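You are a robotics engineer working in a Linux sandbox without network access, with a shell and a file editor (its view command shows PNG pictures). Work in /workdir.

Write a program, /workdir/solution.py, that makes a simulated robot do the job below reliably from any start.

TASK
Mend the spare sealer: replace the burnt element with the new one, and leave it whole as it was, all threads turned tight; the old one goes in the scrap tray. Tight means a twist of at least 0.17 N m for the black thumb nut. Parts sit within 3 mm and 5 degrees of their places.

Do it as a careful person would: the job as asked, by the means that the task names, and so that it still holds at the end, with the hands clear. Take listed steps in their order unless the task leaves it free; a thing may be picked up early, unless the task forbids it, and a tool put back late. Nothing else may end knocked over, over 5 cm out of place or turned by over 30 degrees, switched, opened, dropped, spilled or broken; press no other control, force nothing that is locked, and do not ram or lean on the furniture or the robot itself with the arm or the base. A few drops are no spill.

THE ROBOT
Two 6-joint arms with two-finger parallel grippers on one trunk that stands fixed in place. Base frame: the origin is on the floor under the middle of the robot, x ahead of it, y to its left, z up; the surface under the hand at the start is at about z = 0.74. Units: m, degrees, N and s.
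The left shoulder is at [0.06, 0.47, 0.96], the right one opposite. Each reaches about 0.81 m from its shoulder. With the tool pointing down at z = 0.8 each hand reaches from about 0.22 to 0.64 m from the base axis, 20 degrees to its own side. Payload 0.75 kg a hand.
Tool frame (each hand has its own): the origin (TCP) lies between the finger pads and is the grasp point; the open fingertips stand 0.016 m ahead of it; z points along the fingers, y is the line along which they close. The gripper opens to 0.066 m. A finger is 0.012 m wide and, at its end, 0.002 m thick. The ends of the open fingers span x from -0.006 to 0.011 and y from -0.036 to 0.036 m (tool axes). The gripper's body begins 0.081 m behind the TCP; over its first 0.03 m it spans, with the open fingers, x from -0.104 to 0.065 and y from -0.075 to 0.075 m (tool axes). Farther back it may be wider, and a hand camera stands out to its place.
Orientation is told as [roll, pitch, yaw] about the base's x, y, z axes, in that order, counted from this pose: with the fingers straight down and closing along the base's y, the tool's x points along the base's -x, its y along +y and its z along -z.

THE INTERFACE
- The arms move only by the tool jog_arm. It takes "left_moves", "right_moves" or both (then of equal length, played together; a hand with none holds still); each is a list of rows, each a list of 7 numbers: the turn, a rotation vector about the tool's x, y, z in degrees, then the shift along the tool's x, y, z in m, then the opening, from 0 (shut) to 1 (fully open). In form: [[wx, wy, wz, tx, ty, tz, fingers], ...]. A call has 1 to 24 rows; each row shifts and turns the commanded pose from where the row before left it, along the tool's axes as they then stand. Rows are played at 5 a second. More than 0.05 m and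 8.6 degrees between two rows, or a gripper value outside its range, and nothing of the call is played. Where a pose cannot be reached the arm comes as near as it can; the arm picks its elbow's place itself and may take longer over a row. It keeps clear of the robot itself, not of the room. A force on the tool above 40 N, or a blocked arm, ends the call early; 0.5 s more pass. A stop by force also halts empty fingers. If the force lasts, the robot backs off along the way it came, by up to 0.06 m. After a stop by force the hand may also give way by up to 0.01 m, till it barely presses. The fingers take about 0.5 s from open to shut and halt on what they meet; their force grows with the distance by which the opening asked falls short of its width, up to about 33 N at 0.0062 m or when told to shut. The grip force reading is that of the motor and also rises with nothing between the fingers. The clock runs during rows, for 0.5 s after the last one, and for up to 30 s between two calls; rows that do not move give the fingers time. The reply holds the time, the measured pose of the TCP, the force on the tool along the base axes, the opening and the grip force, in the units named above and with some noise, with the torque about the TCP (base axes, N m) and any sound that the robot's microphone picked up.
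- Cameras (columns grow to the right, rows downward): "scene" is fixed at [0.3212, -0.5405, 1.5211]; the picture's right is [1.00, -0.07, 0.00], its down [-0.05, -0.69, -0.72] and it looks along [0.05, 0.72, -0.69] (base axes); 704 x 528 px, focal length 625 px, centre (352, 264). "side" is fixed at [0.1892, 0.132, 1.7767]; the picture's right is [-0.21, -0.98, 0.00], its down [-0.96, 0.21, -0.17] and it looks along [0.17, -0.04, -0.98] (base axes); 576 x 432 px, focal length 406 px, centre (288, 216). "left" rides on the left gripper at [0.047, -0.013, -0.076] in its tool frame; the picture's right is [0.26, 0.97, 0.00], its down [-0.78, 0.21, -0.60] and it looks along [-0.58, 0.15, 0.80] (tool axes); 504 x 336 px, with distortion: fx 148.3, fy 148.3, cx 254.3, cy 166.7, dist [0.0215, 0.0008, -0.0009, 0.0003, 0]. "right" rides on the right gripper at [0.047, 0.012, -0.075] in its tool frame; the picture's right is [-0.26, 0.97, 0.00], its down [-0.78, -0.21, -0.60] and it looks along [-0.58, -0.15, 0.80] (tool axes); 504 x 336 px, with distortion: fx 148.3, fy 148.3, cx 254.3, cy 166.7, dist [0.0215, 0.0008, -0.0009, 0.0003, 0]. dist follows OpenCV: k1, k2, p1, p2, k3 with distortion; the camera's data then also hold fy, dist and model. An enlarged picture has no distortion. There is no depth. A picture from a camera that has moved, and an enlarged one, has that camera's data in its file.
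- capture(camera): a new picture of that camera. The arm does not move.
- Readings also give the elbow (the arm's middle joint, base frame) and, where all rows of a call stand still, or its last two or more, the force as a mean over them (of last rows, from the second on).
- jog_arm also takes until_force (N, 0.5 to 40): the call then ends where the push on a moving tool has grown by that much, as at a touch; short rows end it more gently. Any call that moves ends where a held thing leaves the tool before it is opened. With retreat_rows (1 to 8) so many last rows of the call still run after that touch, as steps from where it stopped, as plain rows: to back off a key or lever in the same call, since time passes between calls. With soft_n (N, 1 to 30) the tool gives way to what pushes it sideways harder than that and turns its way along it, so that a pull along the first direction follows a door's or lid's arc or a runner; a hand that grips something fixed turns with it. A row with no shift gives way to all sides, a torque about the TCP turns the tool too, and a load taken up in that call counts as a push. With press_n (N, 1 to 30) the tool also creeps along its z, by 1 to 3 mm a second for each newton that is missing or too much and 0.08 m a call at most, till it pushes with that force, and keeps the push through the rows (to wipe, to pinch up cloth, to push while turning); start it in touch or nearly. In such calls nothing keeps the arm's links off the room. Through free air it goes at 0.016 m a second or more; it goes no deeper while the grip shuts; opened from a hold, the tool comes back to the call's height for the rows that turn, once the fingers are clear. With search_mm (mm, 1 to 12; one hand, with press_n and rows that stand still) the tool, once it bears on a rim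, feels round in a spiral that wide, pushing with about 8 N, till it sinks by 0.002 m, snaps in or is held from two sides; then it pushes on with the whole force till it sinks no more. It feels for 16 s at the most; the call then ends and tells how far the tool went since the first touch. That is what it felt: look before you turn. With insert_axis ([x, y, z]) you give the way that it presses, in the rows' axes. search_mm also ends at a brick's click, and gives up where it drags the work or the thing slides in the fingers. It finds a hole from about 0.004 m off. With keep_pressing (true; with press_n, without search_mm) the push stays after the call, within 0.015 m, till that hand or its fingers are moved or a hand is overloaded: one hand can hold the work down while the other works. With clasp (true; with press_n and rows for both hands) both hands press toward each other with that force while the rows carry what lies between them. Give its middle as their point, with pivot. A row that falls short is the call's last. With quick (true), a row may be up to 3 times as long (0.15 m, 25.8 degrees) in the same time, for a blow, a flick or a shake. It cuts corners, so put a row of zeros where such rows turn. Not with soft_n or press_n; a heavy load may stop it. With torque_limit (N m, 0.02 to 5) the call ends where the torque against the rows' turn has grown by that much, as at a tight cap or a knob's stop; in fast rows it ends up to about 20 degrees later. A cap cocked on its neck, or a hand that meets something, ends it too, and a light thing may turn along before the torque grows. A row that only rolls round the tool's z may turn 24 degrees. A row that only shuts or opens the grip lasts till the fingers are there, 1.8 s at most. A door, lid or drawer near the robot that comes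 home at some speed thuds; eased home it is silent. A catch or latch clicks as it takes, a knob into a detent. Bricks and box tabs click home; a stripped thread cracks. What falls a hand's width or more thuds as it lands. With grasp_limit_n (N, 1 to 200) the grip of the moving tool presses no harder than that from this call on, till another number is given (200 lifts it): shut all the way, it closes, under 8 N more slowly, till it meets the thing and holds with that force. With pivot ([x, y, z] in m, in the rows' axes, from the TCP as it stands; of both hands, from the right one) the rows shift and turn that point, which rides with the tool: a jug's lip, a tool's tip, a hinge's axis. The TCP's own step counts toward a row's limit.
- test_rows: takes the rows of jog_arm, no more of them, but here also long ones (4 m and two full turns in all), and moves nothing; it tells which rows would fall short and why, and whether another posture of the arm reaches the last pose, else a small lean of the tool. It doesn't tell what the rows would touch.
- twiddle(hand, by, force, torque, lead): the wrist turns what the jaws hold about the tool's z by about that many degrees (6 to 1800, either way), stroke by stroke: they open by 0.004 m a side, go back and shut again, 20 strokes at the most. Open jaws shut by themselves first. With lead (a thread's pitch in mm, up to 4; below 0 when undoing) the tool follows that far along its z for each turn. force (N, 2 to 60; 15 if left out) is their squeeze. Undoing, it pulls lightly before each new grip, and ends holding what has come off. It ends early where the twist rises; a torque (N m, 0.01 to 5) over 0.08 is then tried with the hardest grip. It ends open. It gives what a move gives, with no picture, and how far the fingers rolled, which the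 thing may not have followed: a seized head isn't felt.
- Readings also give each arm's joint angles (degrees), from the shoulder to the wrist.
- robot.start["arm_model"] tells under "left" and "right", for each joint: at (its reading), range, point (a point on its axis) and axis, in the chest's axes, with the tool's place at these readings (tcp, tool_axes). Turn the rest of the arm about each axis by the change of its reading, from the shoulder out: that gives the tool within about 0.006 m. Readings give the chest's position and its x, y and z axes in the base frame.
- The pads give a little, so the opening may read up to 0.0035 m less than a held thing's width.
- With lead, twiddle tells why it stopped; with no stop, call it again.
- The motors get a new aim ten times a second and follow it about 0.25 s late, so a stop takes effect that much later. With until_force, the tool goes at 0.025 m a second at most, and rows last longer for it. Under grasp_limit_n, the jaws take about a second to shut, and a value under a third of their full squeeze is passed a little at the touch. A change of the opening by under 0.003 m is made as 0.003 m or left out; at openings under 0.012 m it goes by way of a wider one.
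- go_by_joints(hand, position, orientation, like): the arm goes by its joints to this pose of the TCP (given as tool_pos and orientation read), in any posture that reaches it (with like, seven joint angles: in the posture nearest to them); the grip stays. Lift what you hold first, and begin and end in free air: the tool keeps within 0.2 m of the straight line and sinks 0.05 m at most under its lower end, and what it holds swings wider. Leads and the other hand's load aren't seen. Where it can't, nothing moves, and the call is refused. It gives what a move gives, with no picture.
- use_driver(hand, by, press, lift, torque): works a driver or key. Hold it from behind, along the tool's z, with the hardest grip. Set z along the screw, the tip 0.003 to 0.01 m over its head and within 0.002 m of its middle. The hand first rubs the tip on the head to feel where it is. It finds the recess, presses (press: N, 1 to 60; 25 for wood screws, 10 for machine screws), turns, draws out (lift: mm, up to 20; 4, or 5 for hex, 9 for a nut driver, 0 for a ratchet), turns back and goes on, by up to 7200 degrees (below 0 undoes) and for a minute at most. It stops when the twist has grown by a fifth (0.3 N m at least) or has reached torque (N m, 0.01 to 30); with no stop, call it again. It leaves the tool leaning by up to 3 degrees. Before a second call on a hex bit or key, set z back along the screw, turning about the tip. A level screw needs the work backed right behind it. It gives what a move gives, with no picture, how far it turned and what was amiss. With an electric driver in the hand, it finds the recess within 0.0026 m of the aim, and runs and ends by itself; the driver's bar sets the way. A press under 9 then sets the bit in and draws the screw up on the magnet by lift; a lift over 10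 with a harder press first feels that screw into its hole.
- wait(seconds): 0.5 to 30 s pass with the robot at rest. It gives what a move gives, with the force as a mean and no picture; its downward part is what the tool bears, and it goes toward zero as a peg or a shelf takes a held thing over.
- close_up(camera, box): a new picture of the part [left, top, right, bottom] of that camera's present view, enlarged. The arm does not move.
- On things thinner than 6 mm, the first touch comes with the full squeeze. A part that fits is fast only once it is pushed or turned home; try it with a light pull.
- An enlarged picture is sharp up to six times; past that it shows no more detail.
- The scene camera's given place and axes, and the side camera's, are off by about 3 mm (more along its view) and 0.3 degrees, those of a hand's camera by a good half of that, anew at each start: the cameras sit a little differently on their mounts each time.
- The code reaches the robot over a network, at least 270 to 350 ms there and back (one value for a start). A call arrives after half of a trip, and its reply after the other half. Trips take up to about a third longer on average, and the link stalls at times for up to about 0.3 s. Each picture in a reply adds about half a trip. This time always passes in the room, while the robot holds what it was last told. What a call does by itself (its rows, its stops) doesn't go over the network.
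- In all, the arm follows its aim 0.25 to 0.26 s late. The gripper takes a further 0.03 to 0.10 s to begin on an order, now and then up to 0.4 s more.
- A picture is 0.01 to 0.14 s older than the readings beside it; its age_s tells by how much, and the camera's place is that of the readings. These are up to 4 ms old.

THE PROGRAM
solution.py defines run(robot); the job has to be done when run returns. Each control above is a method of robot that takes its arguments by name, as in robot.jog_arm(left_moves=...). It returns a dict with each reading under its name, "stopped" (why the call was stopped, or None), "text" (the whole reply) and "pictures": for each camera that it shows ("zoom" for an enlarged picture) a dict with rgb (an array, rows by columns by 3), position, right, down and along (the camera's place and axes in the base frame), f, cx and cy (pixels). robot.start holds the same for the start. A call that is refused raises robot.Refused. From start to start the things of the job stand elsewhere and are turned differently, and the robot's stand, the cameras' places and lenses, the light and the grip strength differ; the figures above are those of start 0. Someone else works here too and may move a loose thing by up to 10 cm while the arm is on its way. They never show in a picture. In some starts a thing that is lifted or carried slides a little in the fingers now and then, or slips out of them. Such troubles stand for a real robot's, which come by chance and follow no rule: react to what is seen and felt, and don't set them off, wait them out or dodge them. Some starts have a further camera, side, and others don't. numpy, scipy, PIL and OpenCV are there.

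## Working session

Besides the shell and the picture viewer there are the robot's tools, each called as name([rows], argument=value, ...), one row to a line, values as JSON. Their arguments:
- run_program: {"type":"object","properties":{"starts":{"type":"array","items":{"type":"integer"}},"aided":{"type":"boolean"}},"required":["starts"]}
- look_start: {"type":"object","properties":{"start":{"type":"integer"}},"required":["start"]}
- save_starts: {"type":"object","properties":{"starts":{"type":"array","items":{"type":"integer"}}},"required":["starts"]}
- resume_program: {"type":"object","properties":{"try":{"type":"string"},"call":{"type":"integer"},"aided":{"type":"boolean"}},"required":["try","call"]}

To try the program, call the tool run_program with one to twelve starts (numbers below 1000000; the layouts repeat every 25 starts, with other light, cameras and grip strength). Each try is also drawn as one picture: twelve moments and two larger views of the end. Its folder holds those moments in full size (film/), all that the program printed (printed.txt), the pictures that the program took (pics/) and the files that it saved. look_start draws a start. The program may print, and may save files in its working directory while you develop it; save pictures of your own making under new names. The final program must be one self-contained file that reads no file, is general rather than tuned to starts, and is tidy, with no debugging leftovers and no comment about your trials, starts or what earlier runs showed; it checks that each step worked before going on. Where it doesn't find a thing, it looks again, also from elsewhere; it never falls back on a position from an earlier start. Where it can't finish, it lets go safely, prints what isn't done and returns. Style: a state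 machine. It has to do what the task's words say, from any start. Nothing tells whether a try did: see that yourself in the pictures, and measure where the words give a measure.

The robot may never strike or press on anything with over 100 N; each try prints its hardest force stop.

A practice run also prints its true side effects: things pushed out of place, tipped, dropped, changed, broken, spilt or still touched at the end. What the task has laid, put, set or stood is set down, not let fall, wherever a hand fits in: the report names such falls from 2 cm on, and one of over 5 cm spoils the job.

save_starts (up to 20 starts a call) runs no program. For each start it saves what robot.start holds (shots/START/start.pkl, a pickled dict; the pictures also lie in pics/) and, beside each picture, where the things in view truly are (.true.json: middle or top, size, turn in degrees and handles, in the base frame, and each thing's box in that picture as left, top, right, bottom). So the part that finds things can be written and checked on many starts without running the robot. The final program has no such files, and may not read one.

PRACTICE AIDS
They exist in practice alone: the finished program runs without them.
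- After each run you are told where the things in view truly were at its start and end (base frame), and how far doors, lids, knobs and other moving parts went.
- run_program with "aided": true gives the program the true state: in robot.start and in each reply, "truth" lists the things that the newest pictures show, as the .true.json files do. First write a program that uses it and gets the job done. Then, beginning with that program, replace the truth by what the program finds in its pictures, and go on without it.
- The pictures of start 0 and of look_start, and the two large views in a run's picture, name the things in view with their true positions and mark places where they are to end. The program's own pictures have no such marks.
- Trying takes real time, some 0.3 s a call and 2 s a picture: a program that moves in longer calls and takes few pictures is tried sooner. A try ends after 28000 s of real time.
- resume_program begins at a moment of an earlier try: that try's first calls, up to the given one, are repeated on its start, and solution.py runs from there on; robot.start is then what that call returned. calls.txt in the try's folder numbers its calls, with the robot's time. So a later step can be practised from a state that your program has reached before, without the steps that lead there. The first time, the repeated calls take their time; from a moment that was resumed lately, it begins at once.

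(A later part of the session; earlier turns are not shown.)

View /tmp/a.png

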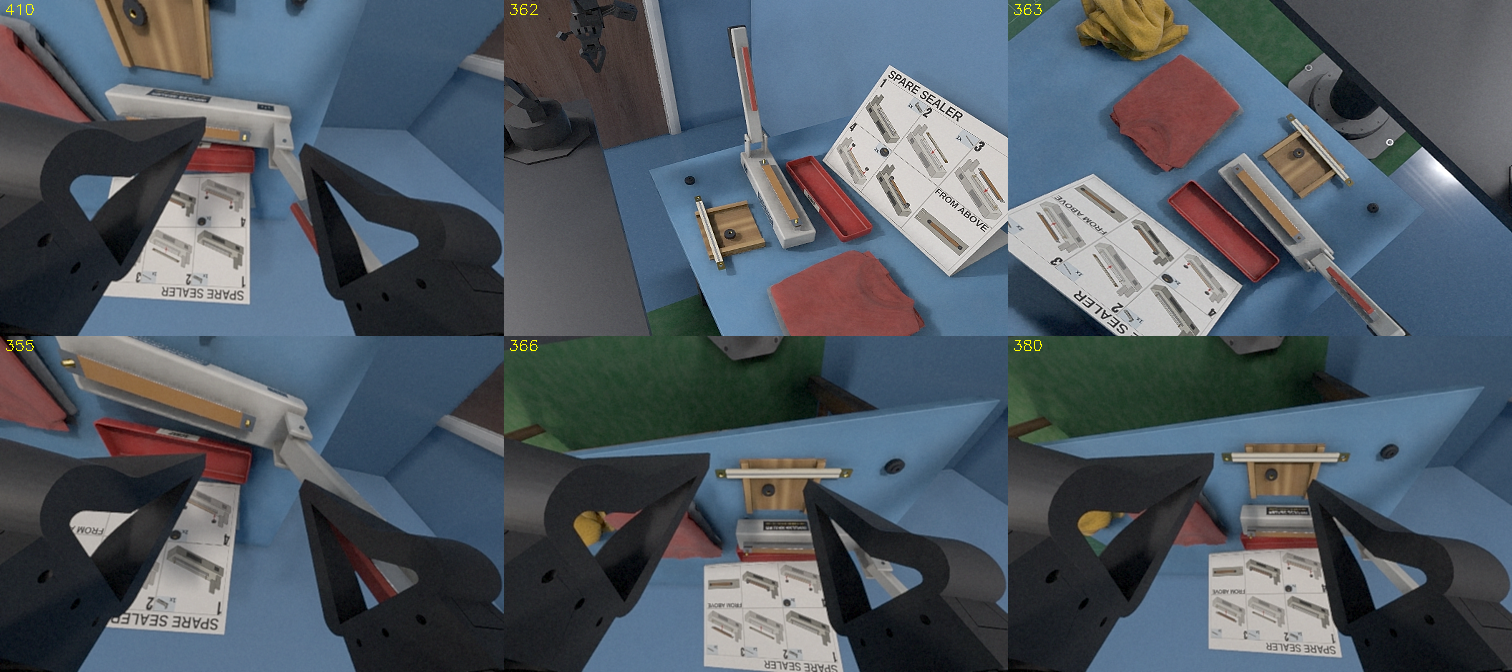

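```bash
cd /workdir && cp -r src bak/src_ctx8 && wc -l src/*.py && cat src/g_job.py
```

```text
  107 src/a_head.py
  202 src/b_vision.py
  141 src/c_shapes.py
  257 src/d_arm.py
  267 src/e_scene.py
  275 src/f_room.py
  376 src/g_job.py
 1625 total


# ---------------------------------------------------------------- the job

class Missing(Trouble):
    def __init__(self, thing, where="where it was"):
        super().__init__(f"the {thing.name} is not {where}")
        self.thing = thing


class Job:
    """The state machine. A state does one step and checks it, or raises Trouble; decide picks the state that follows."""

    PATIENCE = 9
    TWIST = 0.21
    LEEWAY = 42

    def __init__(self, robot):
        self.link = Link(robot)
        self.arms = [Arm(self.link, hand) for hand in HANDS]
        self.scene = scene = Scene(self.link, self.arms)
        self.room = Room(scene)
        front, rear = scene.nuts
        self.tasks = [(front, scene.rest), (rear, scene.rest), (scene.cover, scene.rest), (scene.burnt, scene.tray),
                      (scene.new, scene.sealer), (scene.cover, scene.sealer), (rear, scene.sealer), (front, scene.sealer)]
        self.arm, self.surveyed, self.uncalibrated, self.missing, self.tight = self.arms[1], False, list(self.arms), [], []
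        self.troubles, self.fewest, self.stuck, self.skipped, self.drawn_from = 0, len(self.tasks), False, [], []

    def run(self):
        state = self.decide()
        while state:
            try:
                state()
                state = self.decide()
            except Trouble as why:
                print(f"{state.__name__}: {why}")
                self.troubles, self.stuck = self.troubles + 1, state == self.back_off
                if isinstance(why, Missing):
                    self.missing[:0] = [stand for stand in (self.scene.rest, self.scene.tray) if why.thing.holder is stand] + [why.thing]
                state = self.back_off if self.troubles <= self.PATIENCE or self.skip() else None
        self.finish()

    def decide(self):
        if not self.surveyed:
            return self.survey
        if self.uncalibrated:
            return self.calibrate
        if self.missing:
            return self.search
        while self.tasks and self.is_done(*self.tasks[0]):
            self.tasks.pop(0)
        if len(self.tasks) < self.fewest:
            self.troubles, self.fewest = 0, len(self.tasks)
        if not self.tasks:
            return None
        part, goal = self.tasks[0]
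        if self.arm.load:
            return self.fit if goal is self.scene.sealer else self.set_down
        if part.is_nut and self.scene.mounted(part):
            return self.tighten if goal is self.scene.sealer else self.undo
        if goal is self.scene.tray and self.scene.mounted(part) and self.room.slot().mean() > 10 and len(self.drawn_from) < 3:
            return self.draw_up
        return self.take

    def skip(self):
        """Give up on a burnt element that is out of the sealer, so that the sealer is made whole all the same."""
        burnt = self.scene.burnt
        if not self.tasks or self.tasks[0][0] is not burnt or burnt.holder is not None:
            return False
        self.skipped, self.tasks = [(burnt, self.scene.tray)], [task for task in self.tasks if task[0] is not burnt]
        self.missing, self.troubles = [thing for thing in self.missing if thing not in self.skipped[0]], 0
        return True

    def is_done(self, part, goal):
        return part.holder is goal and (part in self.tight or not (part.is_nut and goal is self.scene.sealer))

    # ------------------------------------------------------------ pieces of the states

    def use(self, arm):
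        if arm is not self.arm:
            self.room.travel(self.arm, self.arm.home)
            self.arm = arm

    def look(self, thing):
        if not self.scene.watch(self.arm, thing):
            raise Missing(self.scene.sealer if self.scene.mounted(thing) and not self.scene.sealer.seen else thing)

    def rise(self, pace=10):
        here = self.arm.pose_at(self.arm.aim)
        if self.room.lowest(self.arm, here) < TRAVEL_HEIGHT - 3 * MM:
            self.arm.move(self.room.above(self.arm, here), pace=pace)

    def close_in(self, thing, aim, height, opening):
        """Come from above to height mm over the tool pose aim(), which follows what is seen of the thing on the way."""
        arm, room, planned = self.arm, self.room, aim()
        room.travel(arm, room.standoff(arm, room.above(arm, planned), opening, self.troubles), opening)
        self.look(thing)
        if gap(planned, aim()) > 20 * MM:
            raise Trouble(f"the {thing.name} has moved")
        low = shift(z=height * MM) @ aim()
        room.travel(arm, room.above(arm, low))
        if self.room.lowest(arm, low) < TRAVEL_HEIGHT:
            arm.move(low)
        self.look(thing)

    def seize(self, part):
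        self.arm.grip(0)
        if abs(self.arm.width + 0.7 - 2 * part.box[1, 1]) > 3:
            raise Missing(part, "between the fingers")

    def lift(self, part, held):
        """Raise the part, whose pose in the tool frame is held, and see that neither end hangs down on a stud."""
        arm = self.arm
        arm.load, part.holder, part.local = part, arm, shift(y=-held[1, 3]) @ held
        self.rise(pace=3)
        self.scene.fit_load(arm, arm.look(apply(part.pose, part.marks)))
        self.rise(pace=3)

    def release(self, holder):
        """Let go of the load, rise, and see where it has come to lie."""
        part, self.arm.load = self.arm.load, None
        part.put(levelled(part.pose, TABLE + self.scene.level(part, holder) * MM), holder)
        self.arm.grip(gape(part) - 4)
        self.rise()
        self.look(part)
        if self.scene.support(part) is not holder:
            raise Missing(part, f"lying right on the {holder.name}")

    def prepare_turning(self, nut, way, suits=lambda arm, lean: True):
        """Choose a hand and its strokes (way 1 undoes), and bring it to the start of the first: lean, yaws."""
        options = sorted([(*each, arm) for arm in self.arms for each in self.room.strokes(arm, nut)], key=lambda each: -each[0])
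        choice = next((each for each in varied(options, self.troubles) if suits(each[3], each[1])), None)
        if choice is None:
            raise Trouble(f"no hand can turn the {nut.name}")
        _, lean, yaws, arm = choice
        yaws = yaws[::way]
        self.use(arm)
        self.close_in(nut, lambda: nut_grasp(nut.pose[:3, 3], yaws[-1], lean), 18, gape(nut))
        arm.move(*[nut_grasp(nut.pose[:3, 3] + 18 * MM * EZ, yaw, lean) for yaw in yaws[::-1]], pace=20)
        self.look(nut)
        arm.settle(nut_grasp(nut.pose[:3, 3] + 15 * MM * EZ, yaws[0], lean), within=1.5)
        arm.move(nut_grasp(nut.pose[:3, 3], yaws[0], lean), pace=5)
        return lean, yaws

    def stroke(self, nut, lean, yaws, pull, **options):
        """Grip the nut and turn it, pulling up by pull mm (or pressing): whether it went all the way, and by how many mm the hand rose."""
        arm = self.arm
        self.look(nut)
        poses = [nut_grasp(nut.pose[:3, 3] + z * MM * EZ, yaw, lean) for yaw, z in zip(yaws, np.linspace(0, pull, len(yaws)))]
        arm.settle(poses[0], within=1.2)
        self.seize(nut)
        before = arm.pose[2, 3]
        self.scene.bearings.doubt(2, 1)
        return arm.move(*poses[1:], pace=20, free=False, **options), (arm.pose[2, 3] - before) / MM

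    def follows(self, height):
        """Whether what the fingers hold comes along as the hand rises by this many mm."""
        before = self.arm.pose[2, 3]
        self.arm.move(shift(z=height * MM) @ self.arm.pose_at(self.arm.aim), pace=3, free=False)
        return self.arm.pose[2, 3] - before > 0.6 * height * MM

    def swing_back(self, nut, lean, yaws):
        """Open and go back to the start of the stroke; returns the turns that it has made."""
        reached = np.argmax(np.cos(yaws - heading(self.arm.pose)))
        poses = [nut_grasp(nut.pose[:3, 3], yaw, lean) for yaw in yaws[reached::-1]]
        self.arm.move(poses[0], opening=gape(nut), hold=2, free=False)
        self.arm.move(*poses[1:] or poses, pace=20)
        return abs(yaws[reached] - yaws[0]) / (2 * np.pi)

    # ------------------------------------------------------------ the states

    def survey(self):
        """Find the things roughly in the fixed cameras (on a second try in the hands' too), and draw the hands back."""
        scene = self.scene
        views = scene.fixed_views() + [view for arm in self.arms if self.troubles for view in arm.look()]
        for arm in self.arms:
            arm.anchor()
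            _, y, z = arm.pose[:3, 3]
            arm.move(pointing_down(np.array([0.25, y, min(z + 0.02, 1.12)]), np.pi), pace=25)
        scene.sealer.put(flat(0.45, 0, -np.pi / 2))
        for thing, beside in ((scene.sealer, scene.sealer), (scene.rest, scene.sealer), (scene.tray, scene.sealer), (scene.new, scene.rest)):
            found = scene.candidates(thing, views, beside.pose, 0.12 if thing is scene.new else 0.28, 40)
            if thing is scene.sealer and not found:
                raise Trouble("no camera shows the sealer")
            thing.put(found[0] if found else beside.pose)
        scene.bearings.begin(scene.sealer.pose)
        scene.new.put(scene.new.pose, scene.rest)
        self.surveyed, self.missing = True, [scene.tray, scene.rest, scene.new]

    def calibrate(self):
        """Find where a hand's camera sits, and by the sight of the sealer where the hand truly is."""
        arm, sealer = self.uncalibrated[0], self.scene.sealer
        self.use(arm)
        for T in self.room.vantages(arm, apply(sealer.pose, (0.02, 0, 0.05)), 0.25):
            self.room.travel(arm, T)
            if arm.fit_mount() and self.scene.search(arm, sealer, sealer.pose):
                self.uncalibrated.pop(0)
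                return
        raise Trouble(f"the {arm.hand} hand's camera shows no sealer")

    def search(self):
        """Look for a missing thing from above its last place, then where the fixed cameras suggest."""
        thing, scene, arm = self.missing[0], self.scene, self.arm
        last = thing.pose
        thing.put(last)
        if thing is scene.sealer:
            scene.bearings.doubt(15, 4)

        def places():
            yield last
            self.room.travel(arm, arm.home)
            yield from scene.candidates(thing, scene.fixed_views(), last, 0.25, 90)[:3]
            yield from [shift(x, y) @ last for x, y in ((0, 0.1), (0, -0.1), (0.1, 0), (-0.08, 0))]

        for T in places():
            for vantage in varied(list(self.room.vantages(arm, T[:3, 3], 0.22)), self.troubles)[:1]:
                self.room.travel(arm, vantage, OPENING)
            if scene.search(arm, thing, T):
                self.missing.pop(0)
                return
        raise Trouble(f"the {thing.name} is not to be found")

    def undo(self):
        nut, goal = self.tasks[0]
        lean, yaws = self.prepare_turning(
            nut, 1, lambda arm, lean: self.room.spot(arm, nut, nut_grasp(np.zeros(3), 0, lean), goal, nut.pose) is not None)
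        turns = 0
        while turns < 10:
            nearly_off = turns > 4.2 or nut.local[2, 3] > (NUT_SEAT + 3) * MM
            _, rose = self.stroke(nut, lean, yaws, 5 * nearly_off)
            if nearly_off and rose > 2.5 and self.follows(5):
                self.lift(nut, inv(nut_grasp(np.zeros(3), 0, lean)))
                return
            turns += self.swing_back(nut, lean, yaws)
        raise Trouble(f"the {nut.name} does not come off")

    def draw_up(self):
        """Close the slot between the sealer and the tray, where the fingers could not reach a fallen element."""
        tray, sealer, width = self.scene.tray, self.scene.sealer, self.room.slot().mean()
        self.drawn_from.append(tray.pose)
        leeway = self.LEEWAY - gap(tray.pose, self.drawn_from[0]) / MM
        pull = leeway > max(5, width - 15) and pick(self.room.pulls(self.arms, leeway))
        if not pull:
            return
        _, arm, first, last = pull
        inside = inv(tray.pose) @ sealer.pose @ first
        self.use(arm)
        self.close_in(tray, lambda: tray.pose @ inside, 50, 50)
        arm.grip(0)
        arm.move(tray.pose @ inside, pace=6)
        self.missing.append(tray)
        arm.move(sealer.pose @ last, pace=3, free=False)
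        self.rise()

    def take(self):
        part, goal = self.tasks[0]
        way = pick(self.room.ways(self.arms, part, goal, self.troubles))
        if way is None:
            raise Trouble(f"no hand can bring the {part.name} to the {goal.name}")
        _, arm, hold, T = way
        part.put(T, part.holder)
        self.use(arm)
        self.close_in(part, lambda: part.pose @ hold, 18, gape(part))
        arm.settle(shift(z=14 * MM) @ part.pose @ hold, within=1.5)
        arm.move(part.pose @ hold, pace=4)
        arm.settle(part.pose @ hold, tries=2)
        self.seize(part)
        held = inv(arm.pose) @ part.pose
        if not self.follows(10):
            raise Missing(part, "free to be lifted")
        self.lift(part, held)

    def destination(self):
        """A function that gives the tool pose at which the load lies on a free spot of the task's goal."""
        part, goal = self.tasks[0]
        spot = self.room.spot(self.arm, part, inv(part.local), goal, part.pose)
        if spot is None:
            raise Trouble(f"the {self.arm.hand} hand cannot bring the {part.name} to the {goal.name}")
        return lambda z=0: shift(z=z * MM) @ goal.pose @ spot[1] @ inv(part.local)

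    def set_down(self):
        (part, goal), arm = self.tasks[0], self.arm
        aim = self.destination()
        self.close_in(goal, aim, 30, arm.width)
        arm.settle(aim(22), within=2)
        arm.move(aim(-1), pace=4, free=False)
        self.release(goal)

    def fit(self):
        """Lower the load onto its studs."""
        part, arm, scene = self.arm.load, self.arm, self.scene
        aim = self.destination()
        hover = STUD_TOP + 5 - part.seat[2, 3] / MM - (7.5 if part is scene.cover else 0)
        depth = THREAD * part.is_nut
        self.close_in(scene.sealer, aim, hover + 3, arm.width)
        for _ in range(5):
            arm.settle(aim(hover), apply(part.local, part.marks), within=0.6)
            self.look(scene.sealer)
            say('hover', scene.misfit(part))
            if part.seen and scene.misfit(part)[0] < 1.0:
                break
        if not part.seen or scene.misfit(part)[0] > 2.5:
            raise Trouble(f"the {part.name} could not be lined up with its studs")
        low = aim(depth - 2)
        for radius in np.array([0, 1.2, 2.4]) * MM:
            circle = [shift(radius * np.cos(a), radius * np.sin(a)) @ low for a in np.arange(8 * (radius > 0)) * np.pi / 4]
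            arm.move(*circle, low, pace=2, free=False)
            self.look(scene.sealer)
            aside, high = scene.misfit(part)
            say('fit', aside, high)
            if aside > 6 or not depth + 2.5 < high < depth + 10:
                break
        if aside > 6 or high > (depth + 3 if part.is_nut else 10):
            raise Trouble(f"the {part.name} did not go onto its studs")
        self.release(scene.sealer)
        say('fitted', scene.misfit(part))

    def tighten(self):
        """Run the nut down until two strokes in a row are stopped by its twist."""
        nut = self.tasks[0][0]
        lean, yaws = self.prepare_turning(nut, -1)
        turns = stalls = 0
        while stalls < 2:
            if turns > 7.5:
                raise Trouble(f"the {nut.name} does not come tight")
            free, _ = self.stroke(nut, lean, yaws, -3, torque_limit=self.TWIST)
            say('tighten', f'{turns:.2f} {free} z {nut.local[2, 3] / MM:.2f} roll {self.arm.reading("wrist_torque") @ self.arm.pose[:3, 2]:.3f}', self.arm.reading('wrist_torque'), self.arm.width)
            stalls = 0 if free else stalls + 1
            turns += self.swing_back(nut, lean, yaws)
        self.rise()
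        self.look(nut)
        if self.scene.misfit(nut)[1] > 3.5 and turns < 5:
            self.tasks.insert(0, (nut, self.scene.rest))
            raise Trouble(f"the {nut.name} binds above its seat")
        self.tight.append(nut)

    def back_off(self):
        """After trouble: note what has slipped out, let go of what is stuck or not being carried, and rise.

        A load that keeps giving trouble is put back, to be taken anew.
        """
        arm, part = self.arm, self.arm.load
        detour = part, self.scene.sealer if part is self.scene.burnt else self.scene.rest
        if part and (self.stuck or arm.width < 2 * part.box[1, 1] - 5):
            part.put(levelled(part.pose, self.scene.floor(part.pose[:3, 3])))
            arm.load = None
            self.missing.insert(0, part)
        elif part and self.troubles % 3 == 0 and self.tasks[0] != detour:
            self.tasks.insert(0, detour)
        if not arm.load:
            arm.grip(max(arm.opening, min(OPENING, arm.width + 10)))
        if self.surveyed:
            self.rise(pace=5)

    def finish(self):
        """Put down what is still held, take the hand away and tell how things stand."""
        arm, undone = self.arm, self.skipped + self.tasks
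        try:
            if arm.load:
                drop = self.room.lowest(arm, arm.pose) - self.scene.floor(arm.load.pose[:3, 3]) - 12 * MM
                arm.move(shift(z=-max(drop, 0)) @ arm.pose, pace=4, free=False)
                arm.load = None
            arm.grip(min(OPENING, arm.width + 10))
            if self.surveyed:
                self.rise()
                self.room.travel(arm, arm.home)
        except Trouble as why:
            print(f"finish: {why}")
        for part, goal in undone:
            print(f"Not done: {part.name} to the {goal.name}")
        if not undone:
            print("Done: the new element is in, the cover is on, both nuts are tight and the old element is in the tray.")


def run(robot):
    Job(robot).run()
```

```bash
cd /workdir && cat src/e_scene.py src/f_room.py
```

```text
# ---------------------------------------------------------------- what is where

class Bearings:
    """A Kalman filter on both arms' errors (joint offsets, and a drifting rest at the tool) and the sealer's place."""

    DRIFT = np.diag(spread(1.2, 1.2, 1.2, 0.3, 0.3, 0.3))
    LOOSE = np.array([15 * MM, 15 * MM, 4 * DEG]) ** 2

    def __init__(self, arms, sealer):
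        self.arms, self.sealer, self.seen_at = arms, sealer, {}
        self.x = np.zeros(27)
        self.P = np.diag(np.r_[np.tile(np.r_[np.full(6, (2.5 * DEG) ** 2), self.DRIFT], 2), self.LOOSE])

    def doubt(self, mm, degrees):
        """The sealer may have shifted by about this much."""
        self.P[24:, 24:] += np.diag([mm * MM, mm * MM, degrees * DEG]) ** 2

    def begin(self, T):
        self.x[24:] = T[0, 3], T[1, 3], heading(T)
        self.sealer.local = flat(*self.x[24:])

    def expect(self, arm, q, x):
        """The sealer's pose in the camera, and how it changes with the state."""
        k = 12 * self.arms.index(arm)
        def pose(x):
            return inv(arm.pose_at(q, x[k:k + 12]) @ arm.mount) @ flat(*x[24:])
        T, H = pose(x), np.zeros((6, 27))
        for i in [*range(k, k + 12), 24, 25, 26]:
            H[:, i] = untwist(inv(T) @ pose(x + 1e-4 * np.eye(27)[i])) / 1e-4
        return T, H

    def sight(self, arm, views, model, guess=None):
        """Fit the sealer in these views of a hand's camera and learn from it; False if it is not there."""
        self.doubt(0.3, 0.1)
        q, k = views[0].joints, 12 * self.arms.index(arm)
        keep = np.ones(27)
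        keep[k + 6:k + 12] = 0.95 * np.exp(-np.linalg.norm(q - self.seen_at.get(arm.hand, q)) / (40 * DEG))
        x, P = self.x * keep, self.P * np.outer(keep, keep)
        P[k + 6:k + 12, k + 6:k + 12] += np.diag(self.DRIFT * (1 - keep[k + 6] ** 2))
        T, H = self.expect(arm, q, x)
        prior = 4 * H @ P @ H.T + spread(2, 2, 1, 0.3, 0.3, 0.5)
        fit = Fit(views, T, model, prior) if guess is None else None
        if not (fit and (fit.share > 0.55 and fit.hits > 30 or fit.share > 0.75 and fit.hits > 12)):
            fit = Fit(views, T if guess is None else inv(views[0].pose) @ guess, model, prior, reach=13)
            if fit.share < (0.45 if guess is None else 0.55) or fit.hits < 30:
                return False
        best = x
        for _ in range(3):
            T, H = self.expect(arm, q, best)
            gain = P @ H.T @ np.linalg.inv(H @ P @ H.T + 2 * fit.cov + spread(0.1, 0.1, 0.1, 0.05, 0.03, 0.03))
            best = x + gain @ (untwist(inv(T) @ fit.T) + H @ (best - x))
        self.x, self.P, self.seen_at[arm.hand] = best, P - gain @ H @ P, q
        self.sealer.local = flat(*best[24:])
        for i, each in enumerate(self.arms):
            each.error = best[12 * i:12 * i + 12]
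        for view in views:
            view.pose = arm.pose_at(q) @ arm.mount
        return True


class Thing:
    """How a thing looks and where it is believed to be: local is its pose on its holder (a hand, another thing or none)."""

    def __init__(self, name, box, edges, pattern, marks=(), seat=None):
        self.name, self.box, self.edges, self.pattern, self.seat = name, np.array(box, float), edges, pattern, seat
        self.marks = np.reshape(marks, (-1, 3)) * MM
        self.wire, self.corners, self.is_nut = wire(box), wire(box, 999), box is NUT
        self.holder, self.local, self.seen = None, seat, False

    @property
    def pose(self):
        return self.local if self.holder is None else self.holder.pose @ self.local

    def put(self, T, holder=None):
        self.holder, self.local = holder, T if holder is None else inv(holder.pose) @ T

    def covers(self, P, margin=0.0):
        """Whether all these points lie over its footprint, widened by margin mm."""
        P = apply(inv(self.pose), P)[..., :2] / MM
        return bool(((P > self.box[0, :2] - margin) & (P < self.box[1, :2] + margin)).all())


def masked(views, things):
    """Copies of the views that leave these things out."""
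    views = [copy.copy(view) for view in views]
    for view in views:
        view.clear = view.clear.copy()
        for thing in things:
            P = apply(inv(view.pose) @ thing.pose, thing.wire)
            if (P[:, 2] > 0.02).any():
                view.hide(P[P[:, 2] > 0.02])
    return views


class Scene:
    """The things of the job, kept up to date from the cameras."""

    STANDING = spread(6, 6, 0.5, 0.2, 0.2, 3)
    LYING = spread(5, 5, 3, 1, 1.5, 3)
    ASTRAY = spread(10, 10, 10, 2, 5, 3)
    HELD = spread(3, 2, 3, 1.5, 3, 1.5)

    def __init__(self, link, arms):
        def strip(name, box, edges, colour, plates, seat):
            holes = [(end * STUD_X, 0, box[1][2]) for end in (-1, 1)]
            return Thing(name, box, edges, strip_pattern(box, colour, plates), holes, shift(z=seat * MM))

        self.link = link
        self.sealer = Thing("sealer", BODY, self.sealer_edges, self.sealer_pattern)
        self.rest = Thing("strip rest", REST, rest_edges, rest_pattern)
        self.tray = Thing("scrap tray", TRAY, tray_edges, tray_pattern)
        self.cover = strip("cover", COVER, cover_edges, ORANGE, -1, COVER_SEAT)
        self.burnt = strip("burnt element", ELEMENT, element_edges((), 1.5), WOOD, 1, ELEMENT_SEAT)
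        self.new = strip("new element", ELEMENT, element_edges((-2, 2), 3), WHITE, -1, ELEMENT_SEAT)
        self.nuts = [Thing(name, NUT, nut_edges, nut_pattern, (0, 0, 14), shift(x * MM, 0, NUT_SEAT * MM))
                     for name, x in (("front nut", STUD_X), ("rear nut", -STUD_X))]
        self.parts = [self.cover, self.burnt, self.new, *self.nuts]
        for part in (self.cover, self.burnt, *self.nuts):
            part.holder = self.sealer
        self.bearings = Bearings(arms, self.sealer)

    def mounted(self, part):
        return part.holder is self.sealer

    def loose(self, but=None):
        """The parts that lie about."""
        return [part for part in self.parts if part is not but and part.holder in (None, self.rest, self.tray)]

    def misfit(self, part):
        """How far (mm) the part's holes are from their studs at the most: sideways, and above its seat."""
        holes = apply(inv(self.sealer.pose) @ part.pose, part.marks)
        d = (holes[np.argsort(holes[:, 0])] - apply(part.seat, part.marks)) / MM
        return np.hypot(d[:, 0], d[:, 1]).max(), d[:, 2].max()

    def floor(self, point):
        """The height of what lies under this point."""
        return TABLE + MM * max([0] + [z for thing, z in ((self.sealer, 48), (self.rest, 5), (self.tray, 4)) if thing.covers(point, 10)])

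    def level(self, part, holder):
        """The height (mm) at which a part comes to lie when it is put on this holder."""
        if holder is self.sealer:
            return part.seat[2, 3] / MM + THREAD * part.is_nut
        return 4 if holder is self.tray else 5 if part.is_nut else 16

    def support(self, part):
        """Tell from a part's pose what holds it."""
        aside, high = self.misfit(part)
        holders = ((self.sealer, aside < 5 and high < (THREAD + 4 if part.is_nut else 4)),
                   (self.rest, self.rest.covers(part.pose[:3, 3]) and part.pose[2, 3] < TABLE + 22 * MM),
                   (self.tray, self.tray.covers(apply(part.pose, part.corners), 2) and part.pose[2, 3] < TABLE + 15 * MM))
        return next((holder for holder, holds in holders if holds), None)

    def sealer_pattern(self, eye):
        S = [body_pattern(eye)] + [spots(nut.seat[0, 3] / MM + np.array([-7, 7]), (-4, 4), 81, BLACK) for nut in self.nuts if self.mounted(nut)]
        return np.vstack(S + [spots(range(-75, 76, 25), (-5, 5), 66.5, ORANGE)] * self.mounted(self.cover))

    def sealer_edges(self, eye, without=None):
        """The body with whatever shows on top of it at present."""
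        top = [strip for strip in (self.cover, self.burnt, self.new) if self.mounted(strip)][:1]
        E = np.vstack([body_edges(eye)] + [placed(strip.edges, strip.local)(eye) for strip in top if strip is not without])
        for nut in self.nuts:
            x = nut.seat[0, 3]
            if not self.mounted(nut):
                E = np.vstack([E, placed(stud_edges, shift(x))(eye)])
                continue
            T = shift(x, 0, nut.local[2, 3])
            E = np.vstack([unhidden(E, eye, [nut.box + T[:3, 3] / MM])] + [placed(nut_edges, T)(eye)] * (nut is not without))
        return unhidden(E, eye, [CHEEKS, PRESS_ARM])

    def fit(self, thing, views, guesses, prior, least=0.55):
        """The thing's pose near one of the guesses if these views show at least that share of its edges there, else None."""
        if thing.is_nut:
            prior = prior * np.diag([1, 1, 1, 0.1, 0.1, 1e-4])
        best, sharp = None, False
        for guess in guesses:
            fit = Fit(views, inv(views[0].pose) @ guess, thing.edges, prior)
            if best is None or fit.hits * fit.share > best.hits * best.share:
                best = fit
            sharp = (np.diag(best.cov)[:2] < 0.3 * np.diag(prior)[:2]).all() and best.hits > 12
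            if sharp and best.share > 0.87:
                break
        thing.seen = sharp and best.share > least
        return views[0].pose @ best.T if thing.seen else None

    def fit_load(self, arm, views):
        """The load may have slid between the fingers, and a strip may have swivelled too."""
        moves = ((3, 0), (-3, 0)) if arm.load.is_nut else ((0, 4), (0, -4), (7, 0), (-7, 0), (0, 10), (0, -10), (16, 0), (-16, 0))
        slides = [shift(x * MM, 0, z * MM) @ spin(angle * DEG * EY, np.array([4, 0, 6]) * MM) for x, angle in ((0, 0), *moves) for z in (0, 5)]
        T = self.fit(arm.load, views, [arm.pose @ slide @ arm.load.local for slide in slides], self.HELD)
        if T is not None:
            arm.load.put(T, arm)

    def fit_part(self, part, views, least):
        guesses = around(part.pose, 5, 5) if part.is_nut else around(part.pose, 9, 5) + around(part.pose, 18, 5)[3:]
        if part.holder in (self.rest, self.tray):
            guesses.insert(0, levelled(part.pose, TABLE + self.level(part, part.holder) * MM))
        T = self.fit(part, views, guesses, self.LYING, least)
        if T is not None:
            part.put(flat(*T[:2, 3], heading(part.pose), T[2, 3]) if part.is_nut else unrolled(T), part.holder)

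    def fit_stand(self, stand, views, guesses):
        """Follow the rest or the tray by whatever shows of its outline; it is gone only if much of that is amiss."""
        views, fits = masked(views, self.loose() + [self.sealer]), []
        for guess in guesses:
            fit = Fit(views, inv(views[0].pose) @ guess, stand.edges, self.STANDING / 4, reach=5)
            if fit.share > 0.75 and fit.hits > max([20] + [first.hits + 8 for first in fits[:1]]):
                stand.put(levelled(views[0].pose @ fit.T, TABLE))
                stand.seen = True
                return
            fits.append(fit)
        stand.seen = fits[0].seen - fits[0].hits < max(fits[0].hits, 14)

    def watch(self, arm, thing, least=0.55):
        """Look from where the hand is, and learn the places of its load, the standing things and the thing; False if that is not there."""
        views = arm.look([P for each in (thing, arm.load) if each for P in apply(each.pose, each.marks)])
        if arm.load:
            self.fit_load(arm, views)
            views = masked(views, [arm.load])
        self.sealer.seen = self.bearings.sight(arm, views, lambda eye: self.sealer_edges(eye, thing))
        for stand in (self.rest, self.tray):
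            self.fit_stand(stand, views[:1], around(stand.pose, 8, 8) if stand is thing else [stand.pose])
        if self.mounted(thing) and not self.sealer.seen:
            return False
        if thing in self.parts:
            self.fit_part(thing, views, 0.4 if thing.is_nut and self.mounted(thing) else least)
        return thing.seen

    def fixed_views(self):
        return [self.link.picture(camera, (0, 0) + size) for camera, size in self.link.fixed.items()]

    def candidates(self, thing, views, near, span, turns):
        """Poses within span (m) and turns (degrees) of near that have the thing's colours, the best first."""
        if thing in self.parts:
            views = masked(views, self.loose(thing) + [nut for nut in self.nuts if nut is not thing])
        yaws = heading(near) + (np.zeros(1) if thing.is_nut else np.arange(-turns, turns + 1, 2) * DEG)
        heights, step = ((2, 16, 32, 50), 3) if thing in self.parts else ((0,), 4)
        found = [each for view in views for z in heights
                 for each in locate(view, thing.pattern, near[:2, 3], span, yaws, TABLE + z * MM, step * MM)]
        return [T for score, T in sorted(found, key=lambda each: -each[0]) if score > 0.25]

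    def search(self, arm, thing, near):
        """Seek a thing in the hand camera's whole view; True if it was found."""
        views = masked(arm.look(), [arm.load] if arm.load else [])
        if thing is not self.sealer:
            self.bearings.sight(arm, views, self.sealer.edges)
        if thing in (self.rest, self.tray):
            views = masked(views, [self.sealer])
        guesses = self.candidates(thing, views, near, 0.13, 30)
        if thing is self.sealer:
            return any(self.bearings.sight(arm, views, thing.edges, T) for T in guesses)
        if thing not in self.parts:
            guesses = around(guesses[0] if guesses else near, 6, 6)
            T = self.fit(thing, masked(views, self.loose()), guesses, self.STANDING, 0.68)
            thing.put(thing.pose if T is None else levelled(T, TABLE))
            return thing.seen
        seat, before = self.sealer.pose @ shift(z=thing.is_nut * THREAD * MM) @ thing.seat, thing.pose
        guesses = ([seat] if gap(seat, before) < 60 * MM else []) + guesses[:8]
        best = self.fit(thing, views, guesses, self.ASTRAY)
        for T in ([] if best is None else [best]) + guesses[:3]:
            thing.put(T)
            if self.watch(arm, thing, 0.68):
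                thing.put(thing.pose, self.support(thing))
                return True
        thing.put(before)
        return False


# ---------------------------------------------------------------- keeping clear

TIPS, NUT_GRIP = np.array([(4, 0, 15.5), (3.5, 0, 11)]) * MM
TRAVEL_HEIGHT = TABLE + 89 * MM
ROOMY, CRAMPED = 12, 4


def pick(options, least=CRAMPED):
    """Of tuples that begin with a margin: the first roomy one, or else the best; None if even that is below least."""
    best = None
    for option in filter(None, options):
        if option[0] >= ROOMY:
            return option
        if option[0] > (best[0] if best else least):
            best = option
    return best


def varied(options, attempt):
    """The options with another one in front at every second attempt."""
    first = attempt // 2 % max(len(options), 1)
    return options[first:] + options[:first]


def box_distance(P, boxes):
    boxes = np.array(boxes)[:, :, None] * MM
    outside = np.maximum(np.maximum(boxes[:, 0] - P, P - boxes[:, 1]), 0)
    return np.sqrt((outside ** 2).sum(-1).min())


def line_distance(P, a, b):
    along = np.clip((P - a) @ (b - a) / np.sum((b - a) ** 2), 0, 1)
    return np.linalg.norm(P - a - along[:, None] * (b - a), axis=1).min()


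def nut_grasp(underside, yaw, lean):
    """The tool pose that holds an upright nut with the fingertips' lowest corner 4.5 mm above its underside."""
    return pointing_down(underside + EZ * (4.5 + 4.5 * np.cos(lean) + 5 * abs(np.sin(lean))) * MM, yaw, lean, NUT_GRIP)


def holds(part, free):
    """Tool poses in the part's frame by which it can be held, the best first; free is the room (mm) under it.

    A strip is taken off its middle, so that the hand's camera sees one hole from above and the other between the fingers,
    and with the very fingertips, so that they do not clamp the bar under an element.
    """
    if part.is_nut:
        return [nut_grasp(np.zeros(3), 0, lean * DEG) for lean in (0, -10, 10, -20, 20, -29, 29, 38)]
    tips = 1.5 - np.clip(free, 0, 4)
    return [pointing_down(np.array([x, 0, tips + 5 * abs(np.sin(lean))]) * MM, 0, lean, TIPS)
            for xs in ((38, 26, 50), (60, 12)) for lean in np.array([0, 10, 20, -10, 30, 38]) * DEG for x in xs]


def gape(part):
    """The opening (mm) with which the fingers pass the part."""
    return 2 * part.box[1, 1] + 13


class Room:
    """Keeps the hands, their loads and the forearms off the sealer, the leaflet behind it and the loose things."""

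    HAND = (((-16, -76, -98), (16, 76, -69)), ((16, -25, -98), (65, 25, -70)),
            ((-104, -24, -135), (-20, 24, -88)), ((-30, -30, -230), (30, 30, -96)))
    CORNERS = np.vstack([wire(box, 999) for box in HAND])
    FINGERS = ((-4, 10, 6, 8, 16), (-7, 12, 10, 0, 8), (-11, 13, 17, -12, 0), (-16, 17, 22, -26, -12), (-28, 25, 26, -69, -26))
    RAISED = frame(turn(-115 * DEG * EY), (-159 * MM, 0, 100 * MM))
    TALL = np.vstack([wire(CHEEKS), apply(RAISED, wire(((0, -16, -8), (295, 16, 35)))),
                      apply(RAISED, wire(((85, -8, -33), (240, 8, -8)))),
                      [(x * MM, (175 + 0.7 * z) * MM, z * MM) for x in range(-250, 300, 25) for z in range(0, 270, 25)]])
    BARE = np.vstack([wire(BODY), wire(((-110, -6, 48), (110, 6, 60)))] + [wire(((x - 2, -2, 60), (x + 2, 2, 78))) for x in (-STUD_X, STUD_X)])
    RAILS = np.vstack([wire(rail, 6) for rail in RAILS])
    STAND = np.array([(x, y, z) for x, z in ((0.13, 0.82), (0.178, 0.82), (0.178, 0.79)) for y in np.arange(-0.6, 0.6, 0.015)])

    def __init__(self, scene):
        self.scene, self.sealer = scene, scene.sealer

    def fingers(self, opening):
        return [((x0, -opening / 2 - y, z0), (x1, opening / 2 + y, z1)) for x0, x1, y, z0, z1 in self.FINGERS]

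    def clearance(self, arm, q, opening):
        T, axes, points = arm.chain.links(q + arm.error[:6])
        T = T @ twist(arm.error[6:])
        here = inv(T) @ self.sealer.pose
        tall, stand = apply(here, self.TALL), apply(inv(T), self.STAND)
        low = [self.BARE] + [apply(part.seat, part.wire) for part in self.scene.parts if self.scene.mounted(part)]
        found = [box_distance(np.vstack([tall, stand, apply(here, np.vstack(low))]), self.HAND),
                 box_distance(np.vstack([tall, stand]), self.fingers(opening)) + 6 * MM,
                 apply(T, self.CORNERS)[:, 2].min() - TABLE - 22 * MM]
        if arm.load:
            found.append(box_distance(apply(inv(arm.load.local), np.vstack([tall, stand])), [arm.load.box]))
        _, shoulder, elbow, middle, wrist, _ = points
        motor, tall = -arm.side * 11 * MM * axes[4], apply(self.sealer.pose, self.TALL)
        links = ((shoulder, elbow, 45), (elbow, elbow + 0.15 * (middle - elbow), 48), (elbow, middle, 28), (middle + motor, wrist + motor, 38))
        return min(found + [line_distance(tall, a, b) - radius * MM for a, b, radius in links])

    def margin(self, arm, opening, *poses):
        """The room (mm) that the arm has at these poses; a degree that a joint has to spare counts as about 2 mm."""
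        found = []
        for T in poses:
            q, spare = arm.posture(T)
            if q is None:
                return 2 * spare
            found += [2 + 2 * spare, self.clearance(arm, q, opening) / MM]
        return min(found)

    def lowest(self, arm, T):
        """The height of the lowest point of the fingertips and their load, with the tool at T."""
        P = [apply(T, TIPS)]
        if arm.load:
            P += list(apply(T @ arm.load.local, arm.load.corners))
        return np.min(P, 0)[2]

    def above(self, arm, T):
        """T, raised to where the hand and its load pass over everything but the press arm."""
        return shift(z=max(0.0, TRAVEL_HEIGHT - self.lowest(arm, T))) @ T

    def route(self, arm, goal, opening):
        """Joint angles on a clear way to the goal: the direct one, or one by stops that are drawn ever farther from it."""
        start, end = arm.pose_at(arm.aim), arm.posture(goal)[0]
        if end is None:
            raise Trouble(f"the {arm.hand} hand cannot reach there")
        floor = min(self.lowest(arm, start), self.lowest(arm, goal), TRAVEL_HEIGHT) - 4 * MM
        ends = [(T, min(ROOMY * MM, self.clearance(arm, q, opening)) - 3 * MM) for T, q in ((start, arm.aim), (goal, end))]

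        def clear(q):
            T = arm.pose_at(q)
            needed = min(2 * ROOMY * MM, *[room + 0.1 * gap(T, there) for there, room in ends])
            return T[0, 3] > 0.18 and self.lowest(arm, T) > floor and self.clearance(arm, q, opening) > needed

        line, chance = [start] + between(start, goal, 0.05, 1), np.random.default_rng(0)
        trees, stop = ([[arm.aim]], [[end]]), end
        for width in np.minimum(np.arange(10, 400) / 60, 1):
            if stop is not None and clear(stop):
                nearest = [tree[:1] + sorted(tree[1:], key=lambda way: np.linalg.norm(way[-1] - stop))[:2] for tree in trees]
                ways = [next((way + [stop] for way in tree if all(map(clear, arm.sweep([way[-1], stop], 20)))), None) for tree in nearest]
                if all(ways):
                    return arm.sweep(ways[0] + ways[1][-2::-1])
                for tree, way in zip(trees, ways):
                    tree += [way] if way else []
            T, (x, y, z, yaw) = chance.choice(line), width * chance.uniform((-0.12, -0.15, 0, -1), (0.1, 0, 0.15, 1))
            stop, spare = arm.posture(shift(x, y, z) @ spin(yaw * EZ, T[:3, 3]) @ T)
            stop = stop if spare > 5 else None
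        raise Trouble(f"there is no clear way for the {arm.hand} hand")

    def travel(self, arm, goal, opening=None):
        opening = arm.opening if opening is None or arm.load else opening
        arm.follow(self.route(arm, goal, max(opening, arm.width)), opening)

    def vantages(self, arm, target, distance):
        """Poses from which the hand's camera sees the target from the robot's side, the most upright first."""
        home = np.arctan2(*(arm.chain.shoulder - target)[1::-1]) % (2 * np.pi)
        for lean in np.array([10, 20, 30, 0, 40, 50, -15, 60]) * DEG:
            for share in (0.3, 0.0, 0.6, 1.0, -0.5, -1.0):
                eye = arm.mount[:3, 3] + distance * unit((-0.18, 0, 1))
                T = self.above(arm, pointing_down(target, np.pi + share * (home - np.pi), lean, eye))
                if self.margin(arm, OPENING, T, shift(0.015, 0, 0) @ T) > ROOMY:
                    yield T
                    break

    def standoff(self, arm, T, opening, attempt):
        """A clear pose some way above T, another one at each attempt."""
        steps = (0, 0, 45), (20, 0, 40), (10, -30, 35), (40, 0, 25), (0, 0, 20), (20, -20, 15)
        for step in np.roll(steps, -2 * attempt, axis=0):
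            above = shift(*self.sealer.pose[:3, :3] @ step * MM) @ T
            if self.margin(arm, opening, above) > ROOMY:
                return above
        return T

    def strokes(self, arm, nut):
        """Ways to turn a nut: merit, lean, and the tool's yaws from the clockwise end on."""
        point = (self.sealer.pose @ nut.seat)[:3, 3]
        yaws = np.arctan2(*(arm.chain.shoulder - point)[1::-1]) + np.arange(-175, 176, 6.25) * DEG
        for lean in np.array([0, 10, -10, 20, -20, 29, -29, 36, -36, 42]) * DEG:
            best, run = [], []
            for yaw in yaws:
                T = nut_grasp(point, yaw, lean)
                run = run + [yaw] if self.margin(arm, gape(nut), T, self.above(arm, T)) > ROOMY else []
                best = max(best, run, key=len)
            trim = max(0, (len(best) - 29) // 2)
            best = np.array(best[trim:len(best) - trim])
            if len(best) > 4:
                yield np.ptp(best) - abs(lean), lean, best

    def turned(self, arm, part, T):
        """The poses that look just like T, those that suit the arm best first."""
        if part.is_nut:
            home = np.arctan2(*(arm.chain.shoulder - T[:3, 3])[1::-1])
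            return [flat(*T[:2, 3], home + d * DEG, T[2, 3]) for d in sorted(range(-165, 181, 15), key=abs)]
        return sorted([T, T @ spin(np.pi * EZ)], key=lambda each: -arm.side * each[1, 0])

    def neighbours(self, part):
        """Points on the sealer's body and on the parts that lie about, but this one."""
        return np.vstack([apply(each.pose, each.wire) for each in self.scene.loose(part) + [self.sealer]])

    def access(self, arm, part, T, hold):
        """The margin with which the hand comes down on the part at T, or with it."""
        tool, rest, tray = T @ hold, self.scene.rest, self.scene.tray
        P = np.vstack([self.neighbours(part), apply(tray.pose, tray.wire), apply(rest.pose, self.RAILS)])
        fingers = box_distance(apply(inv(tool), P), self.fingers(gape(part) - 4)) / MM
        return min(3 * fingers + 1, self.margin(arm, gape(part), tool, shift(z=max(0.0, TRAVEL_HEIGHT - T[2, 3])) @ tool))

    def spot(self, arm, part, hold, goal, now):
        """The margin and the pose, in the goal's frame, of a free spot for the part that suits this hold; or None."""
        if goal is self.scene.tray:
            return self.tray_spot(arm, part, hold, now)
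        if goal is self.sealer:
            spots = [part.seat]
        else:
            xs, ys = ((20, -20, 35, -35, 0), (-4, 8, 14)) if part.is_nut else ((0, 15, -15, 30, -30), (38, 32, 44, 26, 49, -42))
            others, apart = self.neighbours(part), (14 if part.is_nut else 7) * MM
            spots = [shift(x * MM, y * MM, self.scene.level(part, goal) * MM) for y in ys for x in xs]
            spots = [T for T in spots if box_distance(apply(inv(goal.pose @ T), others), [part.box]) > apart]
        return pick((self.access(arm, part, T, hold), inv(goal.pose) @ T) for spot in spots
                    for T in self.turned(arm, part, goal.pose @ spot) if part.is_nut or T[:3, 0] @ now[:3, 0] > -0.3)

    def tray_spot(self, arm, part, hold, now):
        """The tray lies at the edge of the reach, so search for the tilt and the least height that get the strip into it."""
        tray = self.scene.tray
        facing = np.eye(4) if tray.pose[:3, 0] @ now[:3, 0] > 0 else spin(np.pi * EZ)
        hull = np.vstack([part.corners] + [apply(hold, finger_corners(gape(part) - 4, side)[:4]) for side in (-1, 1)])

        def rate(p):
            T = twist(np.r_[p[:2] * MM, 0, p[3:] * DEG]) @ facing
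            P = apply(T, hull) / MM
            T = shift(z=(7 + abs(p[2]) - P[:, 2].min()) * MM) @ T
            inside = (np.array([132, 34.5]) - np.abs(P[:, :2])).min()
            fall = T[2, 3] / MM - 4
            margin = min(self.access(arm, part, tray.pose @ T, hold), 1.5 * inside, 2 * (42 - fall), 20)
            return min(margin, 0.25 * margin + 10) + 3 - 0.3 * fall - np.clip(fall - 15, 0, 7), T

        chance, p = np.random.default_rng(0), np.array([0.0, 2, 3, 8, 0, 0])
        best = rate(p)
        for width in np.geomspace(8, 1, 600 if arm.load else 150):
            q = p + width * chance.normal(size=6) * (1, 1, 1, 1, 0.4, 0.4)
            other = rate(q)
            if other[0] > best[0]:
                p, best = q, other
            if best[0] < -6 * width and not arm.load:
                break
        return pick([best], -5 if arm.load else CRAMPED)

    def slot(self):
        """The width (mm) of the slot between the sealer and the tray behind it, at the tray's two ends."""
        corners = np.array([(x, TRAY[0][1], 0) for x, _, _ in TRAY]) * MM
        return apply(inv(self.sealer.pose) @ self.scene.tray.pose, corners)[:, 1] / MM - BODY[1][1]

    def pulls(self, arms, most):
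        """Ways to draw the tray up to the sealer, by most mm, with shut fingers inside its near wall.

        Each is a margin, an arm, and the first and last tool pose in the sealer's frame.
        """
        wall = np.array([np.clip(1.5 * np.diff(self.slot())[0], -40, 40), TRAY[0][1], 0]) * MM
        x, y, _ = apply(inv(self.sealer.pose) @ self.scene.tray.pose, wall) / MM

        def tool(y, lean, roll):
            point = np.array([x, y, 13]) * MM
            return spin(roll * EY, point) @ pointing_down(point, -np.pi / 2, lean, TIPS)

        for lean, roll, arm in product(np.array([0, 7, 14, 22]) * DEG, np.array([0, 10, 18]) * DEG, arms):
            stop = max(BODY[1][1] + 12 + 33 * np.tan(lean), y + 10 + 13 * np.tan(lean) - most)
            first, last = tool(y + 28, lean + 12 * DEG, -arm.side * roll), tool(stop, lean, -arm.side * roll)
            low = [self.sealer.pose @ T for T in (first, last)]
            yield self.margin(arm, 0, *low, *[self.above(arm, T) for T in low]), arm, first, last

    def ways(self, arms, part, goal, attempt):
        """Ways to take the part so that it can be brought to the goal: margin, arm, hold, and the part's pose turned to suit."""
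        arms = sorted(arms, key=lambda arm: np.linalg.norm(arm.chain.shoulder - (part.pose + goal.pose)[:3, 3] / 2))
        for hold in varied(holds(part, (part.pose[2, 3] - self.scene.floor(part.pose[:3, 3])) / MM), attempt):
            for arm in arms:
                start = pick((self.access(arm, part, T, hold), T) for T in self.turned(arm, part, part.pose))
                end = start and self.spot(arm, part, hold, goal, start[1])
                if end:
                    yield min(start[0], end[0]), arm, hold, start[1]
```

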